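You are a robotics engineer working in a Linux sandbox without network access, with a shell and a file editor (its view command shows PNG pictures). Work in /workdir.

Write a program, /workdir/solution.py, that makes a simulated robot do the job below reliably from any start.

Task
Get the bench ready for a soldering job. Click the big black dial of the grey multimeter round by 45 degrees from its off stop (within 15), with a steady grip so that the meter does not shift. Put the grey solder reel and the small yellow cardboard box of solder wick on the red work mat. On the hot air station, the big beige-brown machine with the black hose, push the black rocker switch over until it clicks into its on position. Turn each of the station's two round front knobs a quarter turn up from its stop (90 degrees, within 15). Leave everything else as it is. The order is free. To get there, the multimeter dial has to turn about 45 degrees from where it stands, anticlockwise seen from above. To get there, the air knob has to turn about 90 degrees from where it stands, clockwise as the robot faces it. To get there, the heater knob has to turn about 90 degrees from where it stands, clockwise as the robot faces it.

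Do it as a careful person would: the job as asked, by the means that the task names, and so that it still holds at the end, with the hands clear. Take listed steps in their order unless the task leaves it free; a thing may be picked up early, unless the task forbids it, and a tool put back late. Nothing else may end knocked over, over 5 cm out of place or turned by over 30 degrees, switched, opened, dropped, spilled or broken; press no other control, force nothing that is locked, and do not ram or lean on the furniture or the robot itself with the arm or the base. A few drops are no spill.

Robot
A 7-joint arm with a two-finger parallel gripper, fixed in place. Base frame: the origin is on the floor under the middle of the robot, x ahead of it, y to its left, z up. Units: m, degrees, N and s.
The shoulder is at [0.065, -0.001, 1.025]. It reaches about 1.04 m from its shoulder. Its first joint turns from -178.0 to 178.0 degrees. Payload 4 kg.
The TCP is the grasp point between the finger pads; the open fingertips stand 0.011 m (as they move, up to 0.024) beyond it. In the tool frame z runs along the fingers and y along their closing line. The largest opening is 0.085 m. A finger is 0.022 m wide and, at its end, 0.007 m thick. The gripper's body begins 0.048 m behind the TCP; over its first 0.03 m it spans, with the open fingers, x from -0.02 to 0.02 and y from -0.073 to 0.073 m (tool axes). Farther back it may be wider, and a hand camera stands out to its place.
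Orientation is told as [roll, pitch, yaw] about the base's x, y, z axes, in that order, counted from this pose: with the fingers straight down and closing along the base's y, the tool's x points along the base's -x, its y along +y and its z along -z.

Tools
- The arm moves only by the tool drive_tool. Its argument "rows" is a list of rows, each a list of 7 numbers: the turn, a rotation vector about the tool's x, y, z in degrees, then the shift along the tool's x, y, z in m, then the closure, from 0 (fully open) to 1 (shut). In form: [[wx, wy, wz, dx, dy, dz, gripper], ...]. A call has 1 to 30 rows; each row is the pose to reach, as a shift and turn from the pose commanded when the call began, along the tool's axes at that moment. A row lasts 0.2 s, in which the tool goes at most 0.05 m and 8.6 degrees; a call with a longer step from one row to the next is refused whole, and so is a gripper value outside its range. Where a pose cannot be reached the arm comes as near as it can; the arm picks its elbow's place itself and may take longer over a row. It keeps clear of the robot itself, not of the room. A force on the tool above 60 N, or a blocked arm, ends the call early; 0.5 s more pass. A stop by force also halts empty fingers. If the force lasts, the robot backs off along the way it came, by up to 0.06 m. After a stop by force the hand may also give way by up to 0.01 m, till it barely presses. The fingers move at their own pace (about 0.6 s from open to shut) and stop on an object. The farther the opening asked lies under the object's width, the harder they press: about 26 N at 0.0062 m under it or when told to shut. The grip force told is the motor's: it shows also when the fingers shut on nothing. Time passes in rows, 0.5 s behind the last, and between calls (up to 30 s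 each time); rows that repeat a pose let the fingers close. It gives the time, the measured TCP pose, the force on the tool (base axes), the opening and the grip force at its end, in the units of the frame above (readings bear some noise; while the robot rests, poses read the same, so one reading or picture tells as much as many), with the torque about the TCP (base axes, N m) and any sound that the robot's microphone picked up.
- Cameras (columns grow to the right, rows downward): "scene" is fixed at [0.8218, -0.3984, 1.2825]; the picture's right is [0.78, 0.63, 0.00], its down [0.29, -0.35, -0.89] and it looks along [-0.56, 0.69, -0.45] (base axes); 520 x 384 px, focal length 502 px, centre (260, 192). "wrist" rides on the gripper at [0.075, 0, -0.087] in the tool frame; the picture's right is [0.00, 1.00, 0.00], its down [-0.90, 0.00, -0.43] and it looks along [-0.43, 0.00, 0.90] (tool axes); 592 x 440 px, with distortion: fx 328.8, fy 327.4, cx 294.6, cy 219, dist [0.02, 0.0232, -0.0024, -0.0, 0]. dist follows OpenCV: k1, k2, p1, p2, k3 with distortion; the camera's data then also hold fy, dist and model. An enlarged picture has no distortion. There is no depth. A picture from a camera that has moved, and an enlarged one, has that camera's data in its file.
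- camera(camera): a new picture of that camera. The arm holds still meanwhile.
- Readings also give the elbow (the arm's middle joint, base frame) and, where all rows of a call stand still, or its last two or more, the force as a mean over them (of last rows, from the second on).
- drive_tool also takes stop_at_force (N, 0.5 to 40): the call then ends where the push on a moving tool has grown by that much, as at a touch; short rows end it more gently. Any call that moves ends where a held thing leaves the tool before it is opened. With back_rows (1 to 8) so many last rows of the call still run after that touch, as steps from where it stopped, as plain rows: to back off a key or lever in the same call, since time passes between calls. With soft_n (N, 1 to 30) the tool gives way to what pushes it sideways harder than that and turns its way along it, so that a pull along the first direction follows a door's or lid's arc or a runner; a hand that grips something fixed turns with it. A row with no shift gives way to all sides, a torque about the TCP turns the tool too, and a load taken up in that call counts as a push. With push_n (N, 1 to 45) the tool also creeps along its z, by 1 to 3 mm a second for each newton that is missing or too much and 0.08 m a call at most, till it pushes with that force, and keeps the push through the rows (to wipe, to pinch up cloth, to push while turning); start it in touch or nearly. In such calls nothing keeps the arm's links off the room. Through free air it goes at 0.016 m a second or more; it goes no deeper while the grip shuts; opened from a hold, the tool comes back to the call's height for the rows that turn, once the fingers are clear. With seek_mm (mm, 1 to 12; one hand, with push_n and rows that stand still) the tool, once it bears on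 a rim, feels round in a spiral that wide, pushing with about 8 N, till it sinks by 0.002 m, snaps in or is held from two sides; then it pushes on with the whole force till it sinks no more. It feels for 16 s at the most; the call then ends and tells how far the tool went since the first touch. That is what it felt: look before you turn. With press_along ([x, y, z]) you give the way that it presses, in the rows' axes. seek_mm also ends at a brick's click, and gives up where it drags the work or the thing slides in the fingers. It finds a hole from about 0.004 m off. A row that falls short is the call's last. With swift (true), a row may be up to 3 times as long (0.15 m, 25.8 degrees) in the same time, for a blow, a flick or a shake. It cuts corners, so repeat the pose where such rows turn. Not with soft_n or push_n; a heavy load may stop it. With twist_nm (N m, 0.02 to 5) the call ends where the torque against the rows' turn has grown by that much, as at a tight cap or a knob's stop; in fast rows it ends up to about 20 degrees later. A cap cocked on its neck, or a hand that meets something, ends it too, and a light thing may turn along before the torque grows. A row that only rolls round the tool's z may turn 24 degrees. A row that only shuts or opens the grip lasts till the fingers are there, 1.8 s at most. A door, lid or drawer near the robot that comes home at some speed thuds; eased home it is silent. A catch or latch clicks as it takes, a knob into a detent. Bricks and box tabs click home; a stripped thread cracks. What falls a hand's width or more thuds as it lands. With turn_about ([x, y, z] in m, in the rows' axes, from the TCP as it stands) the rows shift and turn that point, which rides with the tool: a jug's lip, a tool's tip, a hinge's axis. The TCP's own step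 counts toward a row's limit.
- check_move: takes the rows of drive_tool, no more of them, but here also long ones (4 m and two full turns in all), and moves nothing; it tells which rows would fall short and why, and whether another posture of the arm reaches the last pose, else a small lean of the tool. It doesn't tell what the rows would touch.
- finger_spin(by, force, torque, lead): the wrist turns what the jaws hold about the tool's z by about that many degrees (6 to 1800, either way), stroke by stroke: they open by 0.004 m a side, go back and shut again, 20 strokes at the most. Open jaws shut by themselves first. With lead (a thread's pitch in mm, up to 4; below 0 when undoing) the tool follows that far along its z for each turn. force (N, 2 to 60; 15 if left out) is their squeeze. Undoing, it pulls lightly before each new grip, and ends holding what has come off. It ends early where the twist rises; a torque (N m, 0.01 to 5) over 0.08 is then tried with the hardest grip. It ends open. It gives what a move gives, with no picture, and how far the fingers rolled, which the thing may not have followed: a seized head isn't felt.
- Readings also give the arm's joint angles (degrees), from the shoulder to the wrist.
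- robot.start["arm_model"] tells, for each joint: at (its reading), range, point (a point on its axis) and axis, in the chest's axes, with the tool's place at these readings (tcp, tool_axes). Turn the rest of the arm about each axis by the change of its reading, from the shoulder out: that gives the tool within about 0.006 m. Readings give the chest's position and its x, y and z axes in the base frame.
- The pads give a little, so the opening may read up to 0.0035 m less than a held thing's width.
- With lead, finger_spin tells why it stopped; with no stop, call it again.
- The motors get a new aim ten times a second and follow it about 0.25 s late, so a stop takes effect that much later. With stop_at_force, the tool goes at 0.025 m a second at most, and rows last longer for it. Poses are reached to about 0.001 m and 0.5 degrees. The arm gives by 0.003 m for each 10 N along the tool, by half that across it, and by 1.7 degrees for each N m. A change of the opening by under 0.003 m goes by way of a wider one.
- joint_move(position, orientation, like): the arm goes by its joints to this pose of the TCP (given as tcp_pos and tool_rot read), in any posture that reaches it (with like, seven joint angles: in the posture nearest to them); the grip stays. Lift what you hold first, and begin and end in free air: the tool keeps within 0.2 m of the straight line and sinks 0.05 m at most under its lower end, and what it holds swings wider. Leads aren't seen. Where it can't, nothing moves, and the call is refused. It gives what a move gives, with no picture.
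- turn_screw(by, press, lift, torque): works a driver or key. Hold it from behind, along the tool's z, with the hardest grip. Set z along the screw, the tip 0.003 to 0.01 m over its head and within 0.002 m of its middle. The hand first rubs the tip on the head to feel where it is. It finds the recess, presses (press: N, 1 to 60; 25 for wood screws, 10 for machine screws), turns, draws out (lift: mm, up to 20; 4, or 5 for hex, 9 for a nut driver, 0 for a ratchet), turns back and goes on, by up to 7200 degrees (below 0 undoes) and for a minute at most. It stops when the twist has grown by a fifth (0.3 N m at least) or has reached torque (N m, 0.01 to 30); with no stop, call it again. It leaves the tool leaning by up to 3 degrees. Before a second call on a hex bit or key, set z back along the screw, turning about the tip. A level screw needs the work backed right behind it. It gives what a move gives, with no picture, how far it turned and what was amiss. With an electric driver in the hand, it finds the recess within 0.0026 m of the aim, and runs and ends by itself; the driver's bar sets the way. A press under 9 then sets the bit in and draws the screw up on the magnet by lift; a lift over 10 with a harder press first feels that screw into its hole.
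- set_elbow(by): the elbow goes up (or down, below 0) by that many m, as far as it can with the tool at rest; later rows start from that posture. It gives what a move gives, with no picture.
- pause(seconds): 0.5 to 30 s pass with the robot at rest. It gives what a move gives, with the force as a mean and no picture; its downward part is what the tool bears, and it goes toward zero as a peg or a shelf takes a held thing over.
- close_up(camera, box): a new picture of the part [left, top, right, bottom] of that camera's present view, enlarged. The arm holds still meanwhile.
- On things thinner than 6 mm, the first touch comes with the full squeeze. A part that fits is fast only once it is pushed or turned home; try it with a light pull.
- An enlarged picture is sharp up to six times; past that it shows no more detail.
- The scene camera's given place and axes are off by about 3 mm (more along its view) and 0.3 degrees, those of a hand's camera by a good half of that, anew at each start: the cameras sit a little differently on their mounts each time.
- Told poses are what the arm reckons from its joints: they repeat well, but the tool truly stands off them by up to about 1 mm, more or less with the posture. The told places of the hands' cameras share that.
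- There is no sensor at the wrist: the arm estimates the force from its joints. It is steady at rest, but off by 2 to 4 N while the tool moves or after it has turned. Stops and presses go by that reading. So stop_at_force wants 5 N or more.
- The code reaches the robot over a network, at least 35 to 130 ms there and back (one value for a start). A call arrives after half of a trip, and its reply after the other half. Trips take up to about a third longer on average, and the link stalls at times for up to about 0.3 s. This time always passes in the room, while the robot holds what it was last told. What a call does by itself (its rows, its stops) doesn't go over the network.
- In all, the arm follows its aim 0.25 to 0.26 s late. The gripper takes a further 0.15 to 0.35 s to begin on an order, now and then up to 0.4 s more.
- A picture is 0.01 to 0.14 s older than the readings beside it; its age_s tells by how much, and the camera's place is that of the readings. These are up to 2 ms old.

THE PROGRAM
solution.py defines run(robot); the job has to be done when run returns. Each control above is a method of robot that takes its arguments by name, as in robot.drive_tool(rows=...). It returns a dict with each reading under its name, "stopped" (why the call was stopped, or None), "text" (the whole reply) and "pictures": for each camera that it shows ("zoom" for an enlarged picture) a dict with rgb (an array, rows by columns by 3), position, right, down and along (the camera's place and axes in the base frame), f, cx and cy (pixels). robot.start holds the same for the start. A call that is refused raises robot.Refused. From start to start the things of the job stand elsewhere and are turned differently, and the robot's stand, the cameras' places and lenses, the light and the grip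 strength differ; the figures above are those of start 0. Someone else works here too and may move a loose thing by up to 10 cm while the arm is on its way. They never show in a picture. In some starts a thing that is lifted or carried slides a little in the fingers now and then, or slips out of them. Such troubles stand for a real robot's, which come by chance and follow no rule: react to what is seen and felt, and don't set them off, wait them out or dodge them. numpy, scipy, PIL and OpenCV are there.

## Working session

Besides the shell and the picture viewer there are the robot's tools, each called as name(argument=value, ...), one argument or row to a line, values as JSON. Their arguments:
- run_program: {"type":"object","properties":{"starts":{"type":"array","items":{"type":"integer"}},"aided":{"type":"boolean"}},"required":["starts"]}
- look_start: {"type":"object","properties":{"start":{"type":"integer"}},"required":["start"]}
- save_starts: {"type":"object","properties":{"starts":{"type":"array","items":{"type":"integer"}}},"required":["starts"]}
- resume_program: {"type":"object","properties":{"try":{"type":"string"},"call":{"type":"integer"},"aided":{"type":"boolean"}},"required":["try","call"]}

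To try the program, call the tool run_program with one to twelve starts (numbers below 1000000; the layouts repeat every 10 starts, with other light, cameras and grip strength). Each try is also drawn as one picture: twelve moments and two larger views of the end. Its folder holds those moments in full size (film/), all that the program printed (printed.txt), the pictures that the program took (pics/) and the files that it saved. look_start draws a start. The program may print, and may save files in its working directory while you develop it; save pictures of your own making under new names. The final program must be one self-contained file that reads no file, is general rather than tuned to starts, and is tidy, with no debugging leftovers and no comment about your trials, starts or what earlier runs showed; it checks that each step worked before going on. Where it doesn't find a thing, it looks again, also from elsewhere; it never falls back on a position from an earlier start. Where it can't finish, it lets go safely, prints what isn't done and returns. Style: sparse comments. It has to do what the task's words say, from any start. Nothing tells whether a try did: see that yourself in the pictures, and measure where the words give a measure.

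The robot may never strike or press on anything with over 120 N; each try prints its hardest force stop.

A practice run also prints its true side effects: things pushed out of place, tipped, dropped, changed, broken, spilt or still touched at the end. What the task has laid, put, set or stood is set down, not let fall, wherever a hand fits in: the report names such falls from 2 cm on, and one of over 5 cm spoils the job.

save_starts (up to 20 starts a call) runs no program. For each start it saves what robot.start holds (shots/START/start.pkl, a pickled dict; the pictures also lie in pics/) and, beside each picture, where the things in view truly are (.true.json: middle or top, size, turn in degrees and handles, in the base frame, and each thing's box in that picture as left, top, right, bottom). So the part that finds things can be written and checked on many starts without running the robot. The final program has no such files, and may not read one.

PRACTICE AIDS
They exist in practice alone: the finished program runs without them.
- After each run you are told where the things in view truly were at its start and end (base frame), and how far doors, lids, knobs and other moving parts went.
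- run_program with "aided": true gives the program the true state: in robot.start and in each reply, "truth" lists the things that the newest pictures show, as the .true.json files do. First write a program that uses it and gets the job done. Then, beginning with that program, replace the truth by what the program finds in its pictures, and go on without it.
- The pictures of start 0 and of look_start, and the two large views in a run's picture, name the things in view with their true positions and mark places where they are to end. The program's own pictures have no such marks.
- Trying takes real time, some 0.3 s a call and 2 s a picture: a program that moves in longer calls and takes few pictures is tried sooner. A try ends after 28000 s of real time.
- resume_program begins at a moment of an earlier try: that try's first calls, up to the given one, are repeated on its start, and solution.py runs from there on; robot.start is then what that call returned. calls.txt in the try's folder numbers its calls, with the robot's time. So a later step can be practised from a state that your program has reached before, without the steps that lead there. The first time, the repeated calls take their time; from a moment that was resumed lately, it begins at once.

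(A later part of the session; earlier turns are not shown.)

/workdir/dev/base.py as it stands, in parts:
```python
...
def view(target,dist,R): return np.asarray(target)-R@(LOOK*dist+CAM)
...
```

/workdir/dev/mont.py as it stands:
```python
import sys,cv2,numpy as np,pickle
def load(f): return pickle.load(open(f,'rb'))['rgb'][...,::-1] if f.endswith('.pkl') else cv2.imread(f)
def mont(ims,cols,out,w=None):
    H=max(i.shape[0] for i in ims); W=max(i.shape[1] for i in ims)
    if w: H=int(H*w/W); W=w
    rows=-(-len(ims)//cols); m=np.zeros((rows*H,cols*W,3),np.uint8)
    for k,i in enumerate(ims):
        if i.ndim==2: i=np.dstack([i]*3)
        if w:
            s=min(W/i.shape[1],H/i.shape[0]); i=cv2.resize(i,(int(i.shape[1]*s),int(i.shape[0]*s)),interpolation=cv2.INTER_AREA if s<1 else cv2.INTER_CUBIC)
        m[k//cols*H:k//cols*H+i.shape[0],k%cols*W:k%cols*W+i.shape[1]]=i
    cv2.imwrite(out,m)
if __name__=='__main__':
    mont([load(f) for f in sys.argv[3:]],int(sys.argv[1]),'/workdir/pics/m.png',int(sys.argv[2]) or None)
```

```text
truly, at the start (base frame, m): multimeter dial middle [0.683, 0.011, 0.801], turned to 0.0 degrees (shut 0.0, open 225.0); solder reel middle [0.347, 0.452, 0.778], turned -48.0 degrees; red work mat top [0.502, 0.206, 0.762], turned -45.0 degrees; yellow solder wick box middle [0.321, 0.361, 0.769], turned 9.0 degrees; hot air station power switch middle [0.549, 0.551, 0.843], turned to -11.0 degrees (shut -11.0, open 11.0); air knob middle [0.508, 0.582, 0.784], turned to 0.0 degrees (shut 0.0, open 240.0); heater knob middle [0.549, 0.547, 0.784], turned to 0.0 degrees (shut 0.0, open 240.0); old grey cable middle [0.361, 0.514, 0.763]; steel shim middle [0.381, 0.477, 0.761], turned -44.0 degrees
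truly, at the end (base frame, m): multimeter dial middle [0.683, 0.011, 0.801], turned to 0.0 degrees (shut 0.0, open 225.0); solder reel middle [0.347, 0.452, 0.778], turned -48.0 degrees; red work mat top [0.502, 0.206, 0.762], turned -45.0 degrees; yellow solder wick box middle [0.321, 0.361, 0.769], turned 9.0 degrees; hot air station power switch middle [0.549, 0.551, 0.843], turned to -11.0 degrees (shut -11.0, open 11.0); air knob middle [0.508, 0.582, 0.784], turned to 0.0 degrees (shut 0.0, open 240.0); heater knob middle [0.549, 0.547, 0.784], turned to 0.0 degrees (shut 0.0, open 240.0); multimeter light button middle [0.718, 0.015, 0.799], slid to -0.0 (shut 0.0, open 0.002); left mouse button middle [0.725, -0.031, 0.786], turned to -0.0 degrees (shut 0.0, open 1.0); multimeter hold button middle [0.692, 0.045, 0.799], slid to -0.0 (shut 0.0, open 0.002); mouse wheel middle [0.736, -0.035, 0.782], turned to 0.0 degrees (shut 0.0, open 360.0); right mouse button middle [0.742, -0.046, 0.786], turned to -0.0 degrees (shut 0.0, open 1.0); multimeter middle [0.688, 0.016, 0.787], turned -50.0 degrees; computer mouse middle [0.718, -0.057, 0.777], turned -38.0 degrees; black test lead middle [0.618, -0.034, 0.787]; black USB power pack middle [0.79, -0.001, 0.771], turned -37.0 degrees
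truly, parts that move: multimeter dial turns from 0 (shut) to 225 (open) degrees: 0 at the start, 0 to 0 on the way, 0 at the end; hot air station power switch turns from -11 (shut) to 11 (open) degrees: -11 at the start, -11 to -11 on the way, -11 at the end; air knob turns from 0 (shut) to 240 (open) degrees: 0 at the start, 0 to 0 on the way, 0 at the end; heater knob turns from 0 (shut) to 240 (open) degrees: 0 at the start, 0 to 0 on the way, 0 at the end; multimeter hold button slides from 0 (shut) to 2 (open) mm: -0 at the start, -0 to -0 on the way, -0 at the end; multimeter light button slides from 0 (shut) to 2 (open) mm: -0 at the start, -0 to -0 on the way, -0 at the end; battery connector turns from 0 (shut) to 70 (open) degrees: 40 at the start, 40 to 40 on the way, 40 at the end; left mouse button turns from 0 (shut) to 1 (open) degrees: -0 at the start, -0 to -0 on the way, -0 at the end

start 13: the program ran to its end; ended at 41 s after 32 calls; force stops 0; side effects: none; picture: runs/006_start13/film.png
truly, at the start (base frame, m): multimeter dial middle [0.612, -0.06, 0.801], turned to 0.0 degrees (shut 0.0, open 225.0); solder reel middle [0.266, 0.253, 0.778], turned 91.0 degrees; red work mat top [0.432, 0.136, 0.762], turned -45.0 degrees; yellow solder wick box middle [0.18, 0.339, 0.769], turned 18.0 degrees; hot air station power switch middle [0.479, 0.48, 0.843], turned to -11.0 degrees (shut -11.0, open 11.0); air knob middle [0.438, 0.511, 0.784], turned to 0.0 degrees (shut 0.0, open 240.0); heater knob middle [0.478, 0.476, 0.784], turned to 0.0 degrees (shut 0.0, open 240.0); amber screw box middle [0.528, 0.516, 0.905], turned -23.0 degrees; red rubber work mat middle [0.463, 0.159, 0.761], turned -45.0 degrees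; dark blue phone middle [0.668, 0.114, 0.903], turned -75.0 degrees; red hook probe middle [0.506, 0.268, 0.768], turned -55.0 degrees; black spares box middle [0.373, 0.395, 0.768], turned -85.0 degrees; red tape liner middle [0.481, 0.317, 0.762], turned -115.0 degrees; white phone battery middle [0.553, 0.22, 0.782], turned -119.0 degrees; thin blue wire middle [0.456, 0.381, 0.773]; cut-off black USB plug middle [0.506, 0.326, 0.768], turned 134.0 degrees
truly, at the end (base frame, m): multimeter dial middle [0.612, -0.06, 0.801], turned to 0.0 degrees (shut 0.0, open 225.0); solder reel middle [0.266, 0.253, 0.778], turned 91.0 degrees; red work mat top [0.432, 0.136, 0.762], turned -45.0 degrees; yellow solder wick box middle [0.18, 0.339, 0.769], turned 18.0 degrees; hot air station power switch middle [0.479, 0.48, 0.843], turned to -11.0 degrees (shut -11.0, open 11.0); air knob middle [0.438, 0.511, 0.784], turned to 0.0 degrees (shut 0.0, open 240.0); heater knob middle [0.478, 0.476, 0.784], turned to 0.0 degrees (shut 0.0, open 240.0); multimeter light button middle [0.647, -0.056, 0.799], slid to -0.0 (shut 0.0, open 0.002); left mouse button middle [0.654, -0.102, 0.786], turned to -0.0 degrees (shut 0.0, open 1.0); multimeter hold button middle [0.621, -0.026, 0.799], slid to -0.0 (shut 0.0, open 0.002); mouse wheel middle [0.665, -0.106, 0.782], turned to 0.0 degrees (shut 0.0, open 360.0); right mouse button middle [0.671, -0.117, 0.786], turned to -0.0 degrees (shut 0.0, open 1.0); multimeter middle [0.617, -0.055, 0.787], turned -50.0 degrees; computer mouse middle [0.648, -0.128, 0.777], turned -38.0 degrees; black test lead middle [0.548, -0.105, 0.787]; black USB power pack middle [0.719, -0.072, 0.771], turned -37.0 degrees
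truly, parts that move: multimeter dial turns from 0 (shut) to 225 (open) degrees: 0 at the start, 0 to 0 on the way, 0 at the end; hot air station power switch turns from -11 (shut) to 11 (open) degrees: -11 at the start, -11 to -11 on the way, -11 at the end; air knob turns from 0 (shut) to 240 (open) degrees: 0 at the start, 0 to 0 on the way, 0 at the end; heater knob turns from 0 (shut) to 240 (open) degrees: 0 at the start, 0 to 0 on the way, 0 at the end; multimeter hold button slides from 0 (shut) to 2 (open) mm: -0 at the start, -0 to -0 on the way, -0 at the end; multimeter light button slides from 0 (shut) to 2 (open) mm: -0 at the start, -0 to -0 on the way, -0 at the end; battery connector turns from 0 (shut) to 70 (open) degrees: 40 at the start, 40 to 40 on the way, 40 at the end; left mouse button turns from 0 (shut) to 1 (open) degrees: -0 at the start, -0 to -0 on the way, -0 at the end
```

```bash
ls /workdir/runs
```

```text
002_start0
003_start0
004_start10
005_start1
006_start0
006_start1
006_start11
006_start13
006_start2
006_start3
006_start4
006_start5
006_start6
006_start7
006_start8
006_start9
```

```bash
cd /workdir/runs; python3 ../dev/mont.py 4 450 006_start{1,3,8}/sv{0,1,2,3}.pkl; cp ../pics/m.png ../pics/m1.png; python3 ../dev/mont.py 6 320 006_start{2,4,5,7}/{solz,yelz,st0,st1,st2,d0}.pkl; cat 006*/printed.txt | head
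```

```text
(no output)
```

View /workdir/pics/m1.png

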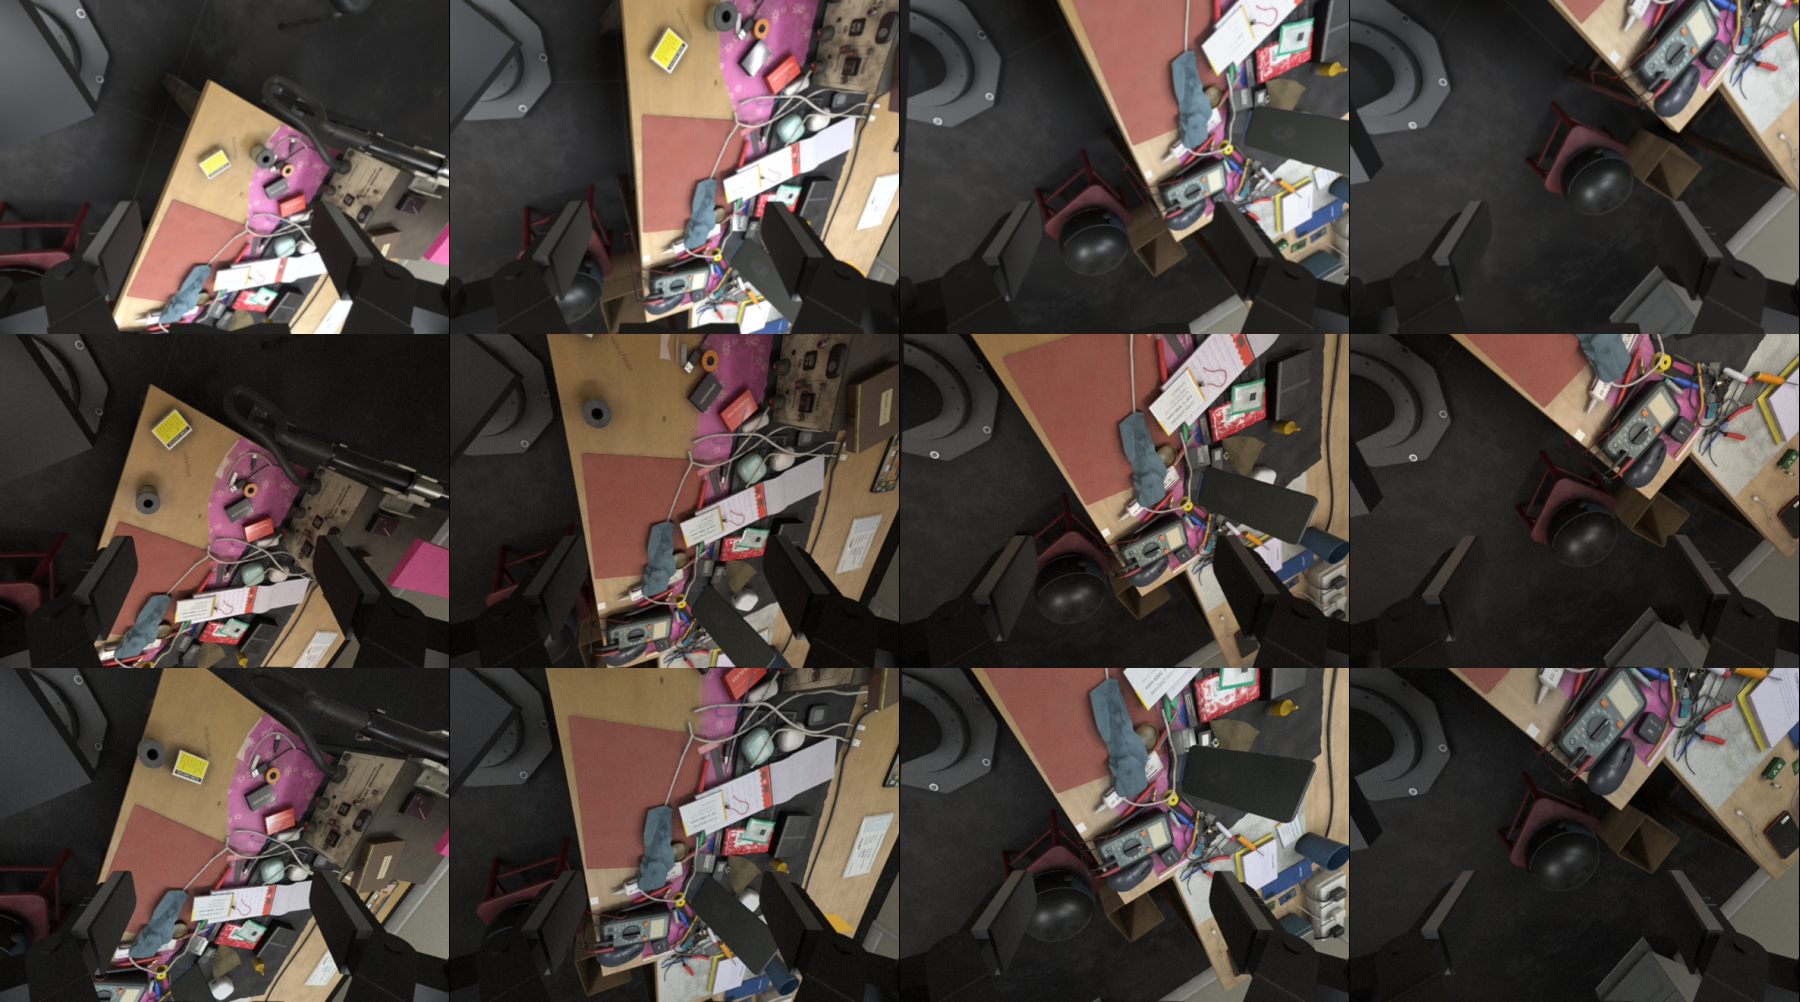

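View /workdir/pics/m.png

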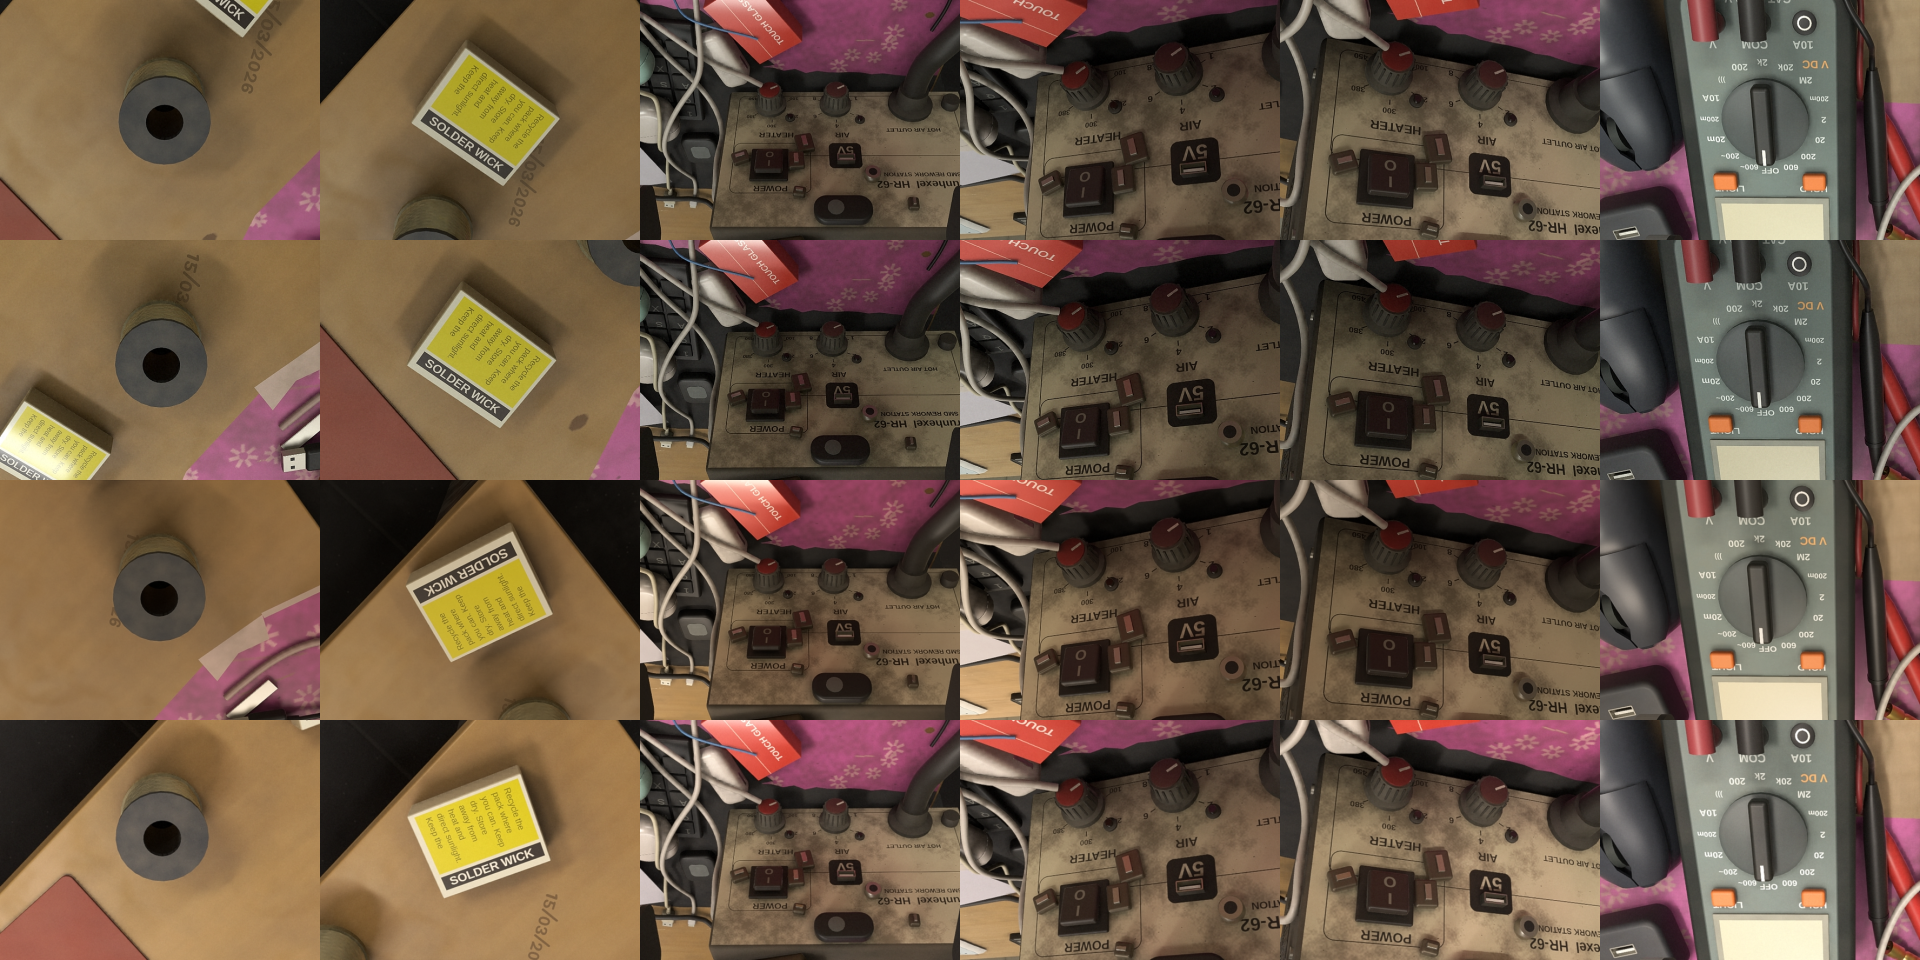

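```bash
cd /workdir; cat > dev/p1_core.py <<'E'
"""Get the bench ready for soldering: reel and wick on the mat, meter dial turned, hot air station set and on.

Things are found with the wrist camera by fitting small coloured drawings of them to its pictures.
Lengths are in metres (millimetres in the drawings), angles in degrees.
"""
import cv2
import numpy as np
from scipy.optimize import minimize
from scipy.spatial.transform import Rotation

UP = np.array([0.0, 0.0, 1.0])
FINGERS_DOWN = np.diag([-1.0, 1.0, -1.0])
FULL_OPENING = 0.0853
FINGER_HALF_WIDTH = 0.011
FINGER_THICKNESS = 0.007


class Failed(Exception):
    """A step did not work."""


# ---------------------------------------------------------------- geometry

def unit(v):
    return np.asarray(v, float) / np.linalg.norm(v)


def about(axis, angle):
    return Rotation.from_rotvec(unit(axis) * angle, degrees=True).as_matrix()


def heading(yaw):
    return about(UP, yaw)[:, 0]


def bearing(v):
    return np.degrees(np.arctan2(v[1], v[0]))


def wrap(angle, period=360):
    return (angle + period / 2) % period - period / 2


def at_height(p, z):
    return np.array([p[0], p[1], z])


def apart(p, q):
    return np.linalg.norm((p - q)[:2])


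def pointing(yaw, lean=0):
    """Tool axes with the fingers down, leant towards the heading `yaw`; the camera is on the other side."""
    return about(UP, yaw) @ about([0, 1, 0], -lean) @ FINGERS_DOWN


def upright(yaw):
    """Axes (right, up, out) of a vertical face that is looked at along the heading `yaw`."""
    return np.column_stack([heading(yaw - 90), UP, -heading(yaw)])


def fingertip(opening):
    """How far the fingertips stand beyond the TCP."""
    link = 0.0572
    return 0.024 - link + np.sqrt(link ** 2 - (opening / 2 - 0.0053) ** 2)


def grid(reach, step):
    line = np.arange(-round(reach / step), round(reach / step) + 1) * step
    return np.stack([*np.meshgrid(line, line), np.zeros((len(line),) * 2)], -1)


# ---------------------------------------------------------------- pictures

def features(rgb):
    """Log brightness and two log colour ratios, in which exposure and colour cast are mere offsets."""
    r, g, b = np.moveaxis(np.log(np.asarray(rgb, np.float32) + 12), -1, 0)
    return np.stack([(r + g + b) / 3, r - g, g - b], -1)


def blur(image, sigma):
    return cv2.GaussianBlur(image, (0, 0), sigma)


class View:
    """A picture with its camera."""

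    def __init__(self, picture, shift=0.0):
        self.image = features(picture["rgb"])
        self.position = np.asarray(picture["position"]) + shift
        self.axes = np.column_stack([picture["right"], picture["down"], picture["along"]])
        self.focal = picture["f"], picture.get("fy", picture["f"])
        self.centre = picture["cx"], picture["cy"]
        self.lens = [float(k) for k in picture.get("dist", [0] * 4)][:4]
        self.blurred = {}

    def pixels(self, points):
        local = (np.asarray(points, np.float32) - np.float32(self.position)) @ np.float32(self.axes)
        depth = np.maximum(local[..., 2], 1e-3)
        x, y = np.clip(local[..., 0] / depth, -2, 2), np.clip(local[..., 1] / depth, -2, 2)
        if any(self.lens):
            k1, k2, p1, p2 = self.lens
            r2 = x * x + y * y
            radial = 1 + r2 * (k1 + k2 * r2)
            x, y = (x * radial + 2 * p1 * x * y + p2 * (r2 + 2 * x * x),
                    y * radial + 2 * p2 * x * y + p1 * (r2 + 2 * y * y))
        return self.centre[0] + self.focal[0] * x, self.centre[1] + self.focal[1] * y

    def shows(self, points, margin=0):
        u, v = self.pixels(points)
        height, width = self.image.shape[:2]
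        return (u > margin) & (u < width - margin) & (v > margin) & (v < height - margin)

    def scale(self, point):
        """Pixels to the metre at this point."""
        return self.focal[0] / max((point - self.position) @ self.axes[:, 2], 0.05)

    def sample(self, points, sigma=0.5):
        """Features at a 2-D array of points, from the picture blurred by `sigma` pixels."""
        sigma = max(round(sigma * 2) / 2, 0.5)
        if sigma not in self.blurred:
            self.blurred[sigma] = blur(self.image, sigma)
        u, v = self.pixels(points)
        return cv2.remap(self.blurred[sigma], np.float32(u - 0.5), np.float32(v - 0.5), cv2.INTER_LINEAR,
                         borderMode=cv2.BORDER_REPLICATE)


def simplex_peak(score, steps):
    """Climbs from zero to the nearest maximum of `score`; `steps` sets the scale of each argument."""
    steps = np.asarray(steps, float)
    start = np.vstack([np.zeros(len(steps)), np.eye(len(steps))])
    best = minimize(lambda x: -score(x * steps), start[0], method="Nelder-Mead",
                    options={"initial_simplex": start, "xatol": 0.02, "fatol": 1e-4})
    return best.x * steps, -best.fun


def mount_error(views, pos, rot):
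    """The camera's true place less its told one, in tool axes, from the outline of the open fingers.

    `views` have different backgrounds; the last was taken with the tool at `pos`, `rot`.
    """
    half, gap, tip = FINGER_HALF_WIDTH, FULL_OPENING / 2, fingertip(FULL_OPENING)
    back = gap + FINGER_THICKNESS
    outline = [((half - 0.0005, gap + 0.001, tip - 0.0005), (half - 0.0005, back - 0.001, tip - 0.0005), (1, 0, 1)),
               ((0.003 - half, gap, tip), (half - 0.003, gap, tip), (0, -1, 0)),
               ((-half, gap, tip - 0.004), (-half, gap, tip - 0.025), (-1, -1, 0)),
               ((half, back, tip - 0.003), (half, back, tip - 0.008), (1, 1, 0))]
    edge = np.vstack([np.linspace(a, b, 12) * (1, side, 1) for a, b, _ in outline for side in (1, -1)])
    outward = np.vstack([np.tile(unit(n) * (1, side, 1), (12, 1)) for _, _, n in outline for side in (1, -1)])
    mean = views[-1]
    mean.image, mean.blurred = np.mean([view.image for view in views], 0), {}

    def contrast(errors):
        points = pos + (edge - errors.reshape(-1, 1, 3)) @ rot.T
        step = 0.0004 * outward @ rot.T
        return (mean.sample(points + step, 1) - mean.sample(points - step, 1))[..., 0].mean(1)

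    line = np.arange(-0.007, 0.0071, 0.0005)
    errors = np.stack(np.meshgrid(line, line, line), -1).reshape(-1, 3)
    rough = errors[contrast(errors).argmax()]
    fine, strength = simplex_peak(lambda e: contrast(rough + e)[0], [0.0003] * 3)
    return rough + fine, strength
E
cat > dev/common.py <<'E'
import sys,glob,pickle,time; sys.path.insert(0,'/workdir/dev')
from mont import mont
from p1_core import *
L=lambda f:pickle.load(open(f,'rb'))
CAMERA=np.array([0.075,0,-0.086]); CT=np.radians(25.5)
CAX=np.column_stack([[0,1,0],[-np.cos(CT),0,-np.sin(CT)],[-np.sin(CT),0,np.cos(CT)]])
def toolpose(v):
    R=v.axes@CAX.T; return v.position-R@CAMERA,R
RUNS=sorted(glob.glob('/workdir/runs/006_start*'),key=lambda s:int(s.split('start')[-1]))
def calib(r,names=('m0','m1')):
    vs=[View(L(f'{r}/{n}.pkl')) for n in names]; return mount_error(vs,*toolpose(vs[-1]))
E
cat > dev/t1.py <<'E'
from common import *
E=[]
for r in RUNS:
    o=[calib(r,n) for n in (('m0',),('m1',),('m0','m1'),('sv0','sv1','sv2','sv3'),('sv0','sv1','sv2','sv3','m0','m1'))]
    print(r[-7:],*[f'{np.round(e*1000,1)} {s:.2f} |' for e,s in o]); E.append(o[2][0])
print(np.mean(E,0)*1000,np.std(E,0)*1000)
E
cd dev; time python3 t1.py
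```

```text
_start0 [ 3.7 -2.  -6.4] 0.27 | [ 5.6 -2.8 -8.6] 0.35 | [ 5.5 -2.8 -8.6] 0.33 | [ 5.4 -2.8 -8.4] 0.25 | [ 5.5 -2.8 -8.4] 0.28 |
_start1 [ 1.7 -1.8 -4.7] 0.23 | [ 5.3 -3.9 -9.5] 0.30 | [ 5.2 -3.9 -9.4] 0.29 | [ 2.3 -5.8  8. ] 0.14 | [ 5.2 -3.9 -9.4] 0.21 |
_start2 [ 3.4 -1.5 -4.8] 0.29 | [ 6.9 -3.2 -9.2] 0.36 | [ 5.1 -2.4 -7.1] 0.29 | [-0.8  0.2 -1.4] 0.19 | [ 6.7 -3.3 -9.3] 0.28 |
_start3 [ 2.5 -3.3 -5.9] 0.32 | [ 2.8 -3.2 -5.7] 0.33 | [ 2.6 -3.3 -5.7] 0.32 | [ 2.7 -3.3 -5.9] 0.21 | [ 2.6 -3.3 -5.9] 0.25 |
_start4 [ 5.7 -1.6 -6.8] 0.27 | [ 7.4 -2.5 -9.2] 0.37 | [ 7.3 -2.5 -9.1] 0.35 | [ 3.9 -4.7  6.6] 0.23 | [ 3.9 -4.6  5.7] 0.21 |
_start5 [ 5.  -2.2 -7.6] 0.31 | [ 5.1 -2.1 -7.3] 0.35 | [ 5.1 -2.1 -7.4] 0.32 | [ 5.  -2.2 -7.3] 0.24 | [ 5.1 -2.1 -7.4] 0.27 |
_start6 [ 5.3 -3.7 -3.7] 0.26 | [ 5.4 -3.6 -3.4] 0.31 | [ 5.4 -3.7 -3.7] 0.28 | [ 5.3 -3.7 -3.3] 0.23 | [ 5.3 -3.7 -3.4] 0.25 |
_start7 [ 4.7 -3.7 -7.9] 0.31 | [ 4.9 -3.5 -7.5] 0.30 | [ 4.9 -3.6 -7.5] 0.30 | [ 4.8 -3.6 -7.4] 0.22 | [ 4.8 -3.6 -7.4] 0.25 |
_start8 [ 4.1 -1.9 -6.5] 0.34 | [ 4.3 -1.9 -6.7] 0.34 | [ 4.2 -1.9 -6.6] 0.34 | [ 4.1 -1.9 -6.4] 0.24 | [ 4.1 -1.9 -6.4] 0.28 |
_start9 [ 2.8  0.3 -4.4] 0.36 | [ 3.   0.3 -4.2] 0.34 | [ 2.9  0.3 -4.5] 0.35 | [ 2.9  0.3 -4.4] 0.27 | [ 2.9  0.3 -4.3] 0.29 |
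start11 [ 2.9 -2.5 -5.7] 0.32 | [ 3.  -2.5 -5.4] 0.36 | [ 3.  -2.5 -5.5] 0.34 | [ 3.1 -2.5 -5.5] 0.20 | [ 3.  -2.5 -5.5] 0.24 |
start13 [ 5.9 -3.3 -8.2] 0.32 | [ 6.1 -3.2 -8.1] 0.31 | [ 6.1 -3.2 -8. ] 0.31 | [ 2.8 -5.5  7.5] 0.20 | [ 6.  -3.2 -8.1] 0.25 |
[ 4.76517076 -2.62725091 -6.92050831] [1.31747335 1.06601405 1.71251296]
real	0m54.647s
user	0m25.769s
sys	0m7.811s
```

```bash
cd /workdir && ls && ls dev runs && cat dev/p1_core.py dev/common.py dev/t1.py
```

```text
dev
pics
runs
shots
show_truth.py
solution.py
start0
dev:
base.py
common.py
ex1.py
ex2.py
ex3.py
ex4.py
ex5.py
fing.py
meas.py
mont.py
p1_core.py
t1.py

runs:
002_start0
003_start0
004_start10
005_start1
006_start0
006_start1
006_start11
006_start13
006_start2
006_start3
006_start4
006_start5
006_start6
006_start7
006_start8
006_start9
"""Get the bench ready for soldering: reel and wick on the mat, meter dial turned, hot air station set and on.

Things are found with the wrist camera by fitting small coloured drawings of them to its pictures.
Lengths are in metres (millimetres in the drawings), angles in degrees.
"""
import cv2
import numpy as np
from scipy.optimize import minimize
from scipy.spatial.transform import Rotation

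UP = np.array([0.0, 0.0, 1.0])
FINGERS_DOWN = np.diag([-1.0, 1.0, -1.0])
FULL_OPENING = 0.0853
FINGER_HALF_WIDTH = 0.011
FINGER_THICKNESS = 0.007


class Failed(Exception):
    """A step did not work."""


# ---------------------------------------------------------------- geometry

def unit(v):
    return np.asarray(v, float) / np.linalg.norm(v)


def about(axis, angle):
    return Rotation.from_rotvec(unit(axis) * angle, degrees=True).as_matrix()


def heading(yaw):
    return about(UP, yaw)[:, 0]


def bearing(v):
    return np.degrees(np.arctan2(v[1], v[0]))


def wrap(angle, period=360):
    return (angle + period / 2) % period - period / 2


def at_height(p, z):
    return np.array([p[0], p[1], z])


def apart(p, q):
    return np.linalg.norm((p - q)[:2])


def pointing(yaw, lean=0):
    """Tool axes with the fingers down, leant towards the heading `yaw`; the camera is on the other side."""
    return about(UP, yaw) @ about([0, 1, 0], -lean) @ FINGERS_DOWN


def upright(yaw):
    """Axes (right, up, out) of a vertical face that is looked at along the heading `yaw`."""
    return np.column_stack([heading(yaw - 90), UP, -heading(yaw)])


def fingertip(opening):
    """How far the fingertips stand beyond the TCP."""
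    link = 0.0572
    return 0.024 - link + np.sqrt(link ** 2 - (opening / 2 - 0.0053) ** 2)


def grid(reach, step):
    line = np.arange(-round(reach / step), round(reach / step) + 1) * step
    return np.stack([*np.meshgrid(line, line), np.zeros((len(line),) * 2)], -1)


# ---------------------------------------------------------------- pictures

def features(rgb):
    """Log brightness and two log colour ratios, in which exposure and colour cast are mere offsets."""
    r, g, b = np.moveaxis(np.log(np.asarray(rgb, np.float32) + 12), -1, 0)
    return np.stack([(r + g + b) / 3, r - g, g - b], -1)


def blur(image, sigma):
    return cv2.GaussianBlur(image, (0, 0), sigma)


class View:
    """A picture with its camera."""

    def __init__(self, picture, shift=0.0):
        self.image = features(picture["rgb"])
        self.position = np.asarray(picture["position"]) + shift
        self.axes = np.column_stack([picture["right"], picture["down"], picture["along"]])
        self.focal = picture["f"], picture.get("fy", picture["f"])
        self.centre = picture["cx"], picture["cy"]
        self.lens = [float(k) for k in picture.get("dist", [0] * 4)][:4]
        self.blurred = {}

    def pixels(self, points):
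        local = (np.asarray(points, np.float32) - np.float32(self.position)) @ np.float32(self.axes)
        depth = np.maximum(local[..., 2], 1e-3)
        x, y = np.clip(local[..., 0] / depth, -2, 2), np.clip(local[..., 1] / depth, -2, 2)
        if any(self.lens):
            k1, k2, p1, p2 = self.lens
            r2 = x * x + y * y
            radial = 1 + r2 * (k1 + k2 * r2)
            x, y = (x * radial + 2 * p1 * x * y + p2 * (r2 + 2 * x * x),
                    y * radial + 2 * p2 * x * y + p1 * (r2 + 2 * y * y))
        return self.centre[0] + self.focal[0] * x, self.centre[1] + self.focal[1] * y

    def shows(self, points, margin=0):
        u, v = self.pixels(points)
        height, width = self.image.shape[:2]
        return (u > margin) & (u < width - margin) & (v > margin) & (v < height - margin)

    def scale(self, point):
        """Pixels to the metre at this point."""
        return self.focal[0] / max((point - self.position) @ self.axes[:, 2], 0.05)

    def sample(self, points, sigma=0.5):
        """Features at a 2-D array of points, from the picture blurred by `sigma` pixels."""
        sigma = max(round(sigma * 2) / 2, 0.5)
        if sigma not in self.blurred:
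            self.blurred[sigma] = blur(self.image, sigma)
        u, v = self.pixels(points)
        return cv2.remap(self.blurred[sigma], np.float32(u - 0.5), np.float32(v - 0.5), cv2.INTER_LINEAR,
                         borderMode=cv2.BORDER_REPLICATE)


def simplex_peak(score, steps):
    """Climbs from zero to the nearest maximum of `score`; `steps` sets the scale of each argument."""
    steps = np.asarray(steps, float)
    start = np.vstack([np.zeros(len(steps)), np.eye(len(steps))])
    best = minimize(lambda x: -score(x * steps), start[0], method="Nelder-Mead",
                    options={"initial_simplex": start, "xatol": 0.02, "fatol": 1e-4})
    return best.x * steps, -best.fun


def mount_error(views, pos, rot):
    """The camera's true place less its told one, in tool axes, from the outline of the open fingers.

    `views` have different backgrounds; the last was taken with the tool at `pos`, `rot`.
    """
    half, gap, tip = FINGER_HALF_WIDTH, FULL_OPENING / 2, fingertip(FULL_OPENING)
    back = gap + FINGER_THICKNESS
    outline = [((half - 0.0005, gap + 0.001, tip - 0.0005), (half - 0.0005, back - 0.001, tip - 0.0005), (1, 0, 1)),
               ((0.003 - half, gap, tip), (half - 0.003, gap, tip), (0, -1, 0)),
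               ((-half, gap, tip - 0.004), (-half, gap, tip - 0.025), (-1, -1, 0)),
               ((half, back, tip - 0.003), (half, back, tip - 0.008), (1, 1, 0))]
    edge = np.vstack([np.linspace(a, b, 12) * (1, side, 1) for a, b, _ in outline for side in (1, -1)])
    outward = np.vstack([np.tile(unit(n) * (1, side, 1), (12, 1)) for _, _, n in outline for side in (1, -1)])
    mean = views[-1]
    mean.image, mean.blurred = np.mean([view.image for view in views], 0), {}

    def contrast(errors):
        points = pos + (edge - errors.reshape(-1, 1, 3)) @ rot.T
        step = 0.0004 * outward @ rot.T
        return (mean.sample(points + step, 1) - mean.sample(points - step, 1))[..., 0].mean(1)

    line = np.arange(-0.007, 0.0071, 0.0005)
    errors = np.stack(np.meshgrid(line, line, line), -1).reshape(-1, 3)
    rough = errors[contrast(errors).argmax()]
    fine, strength = simplex_peak(lambda e: contrast(rough + e)[0], [0.0003] * 3)
    return rough + fine, strength
import sys,glob,pickle,time; sys.path.insert(0,'/workdir/dev')
from mont import mont
from p1_core import *
L=lambda f:pickle.load(open(f,'rb'))
CAMERA=np.array([0.075,0,-0.086]); CT=np.radians(25.5)
CAX=np.column_stack([[0,1,0],[-np.cos(CT),0,-np.sin(CT)],[-np.sin(CT),0,np.cos(CT)]])
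def toolpose(v):
    R=v.axes@CAX.T; return v.position-R@CAMERA,R
RUNS=sorted(glob.glob('/workdir/runs/006_start*'),key=lambda s:int(s.split('start')[-1]))
def calib(r,names=('m0','m1')):
    vs=[View(L(f'{r}/{n}.pkl')) for n in names]; return mount_error(vs,*toolpose(vs[-1]))
from common import *
E=[]
for r in RUNS:
    o=[calib(r,n) for n in (('m0',),('m1',),('m0','m1'),('sv0','sv1','sv2','sv3'),('sv0','sv1','sv2','sv3','m0','m1'))]
    print(r[-7:],*[f'{np.round(e*1000,1)} {s:.2f} |' for e,s in o]); E.append(o[2][0])
print(np.mean(E,0)*1000,np.std(E,0)*1000)
```

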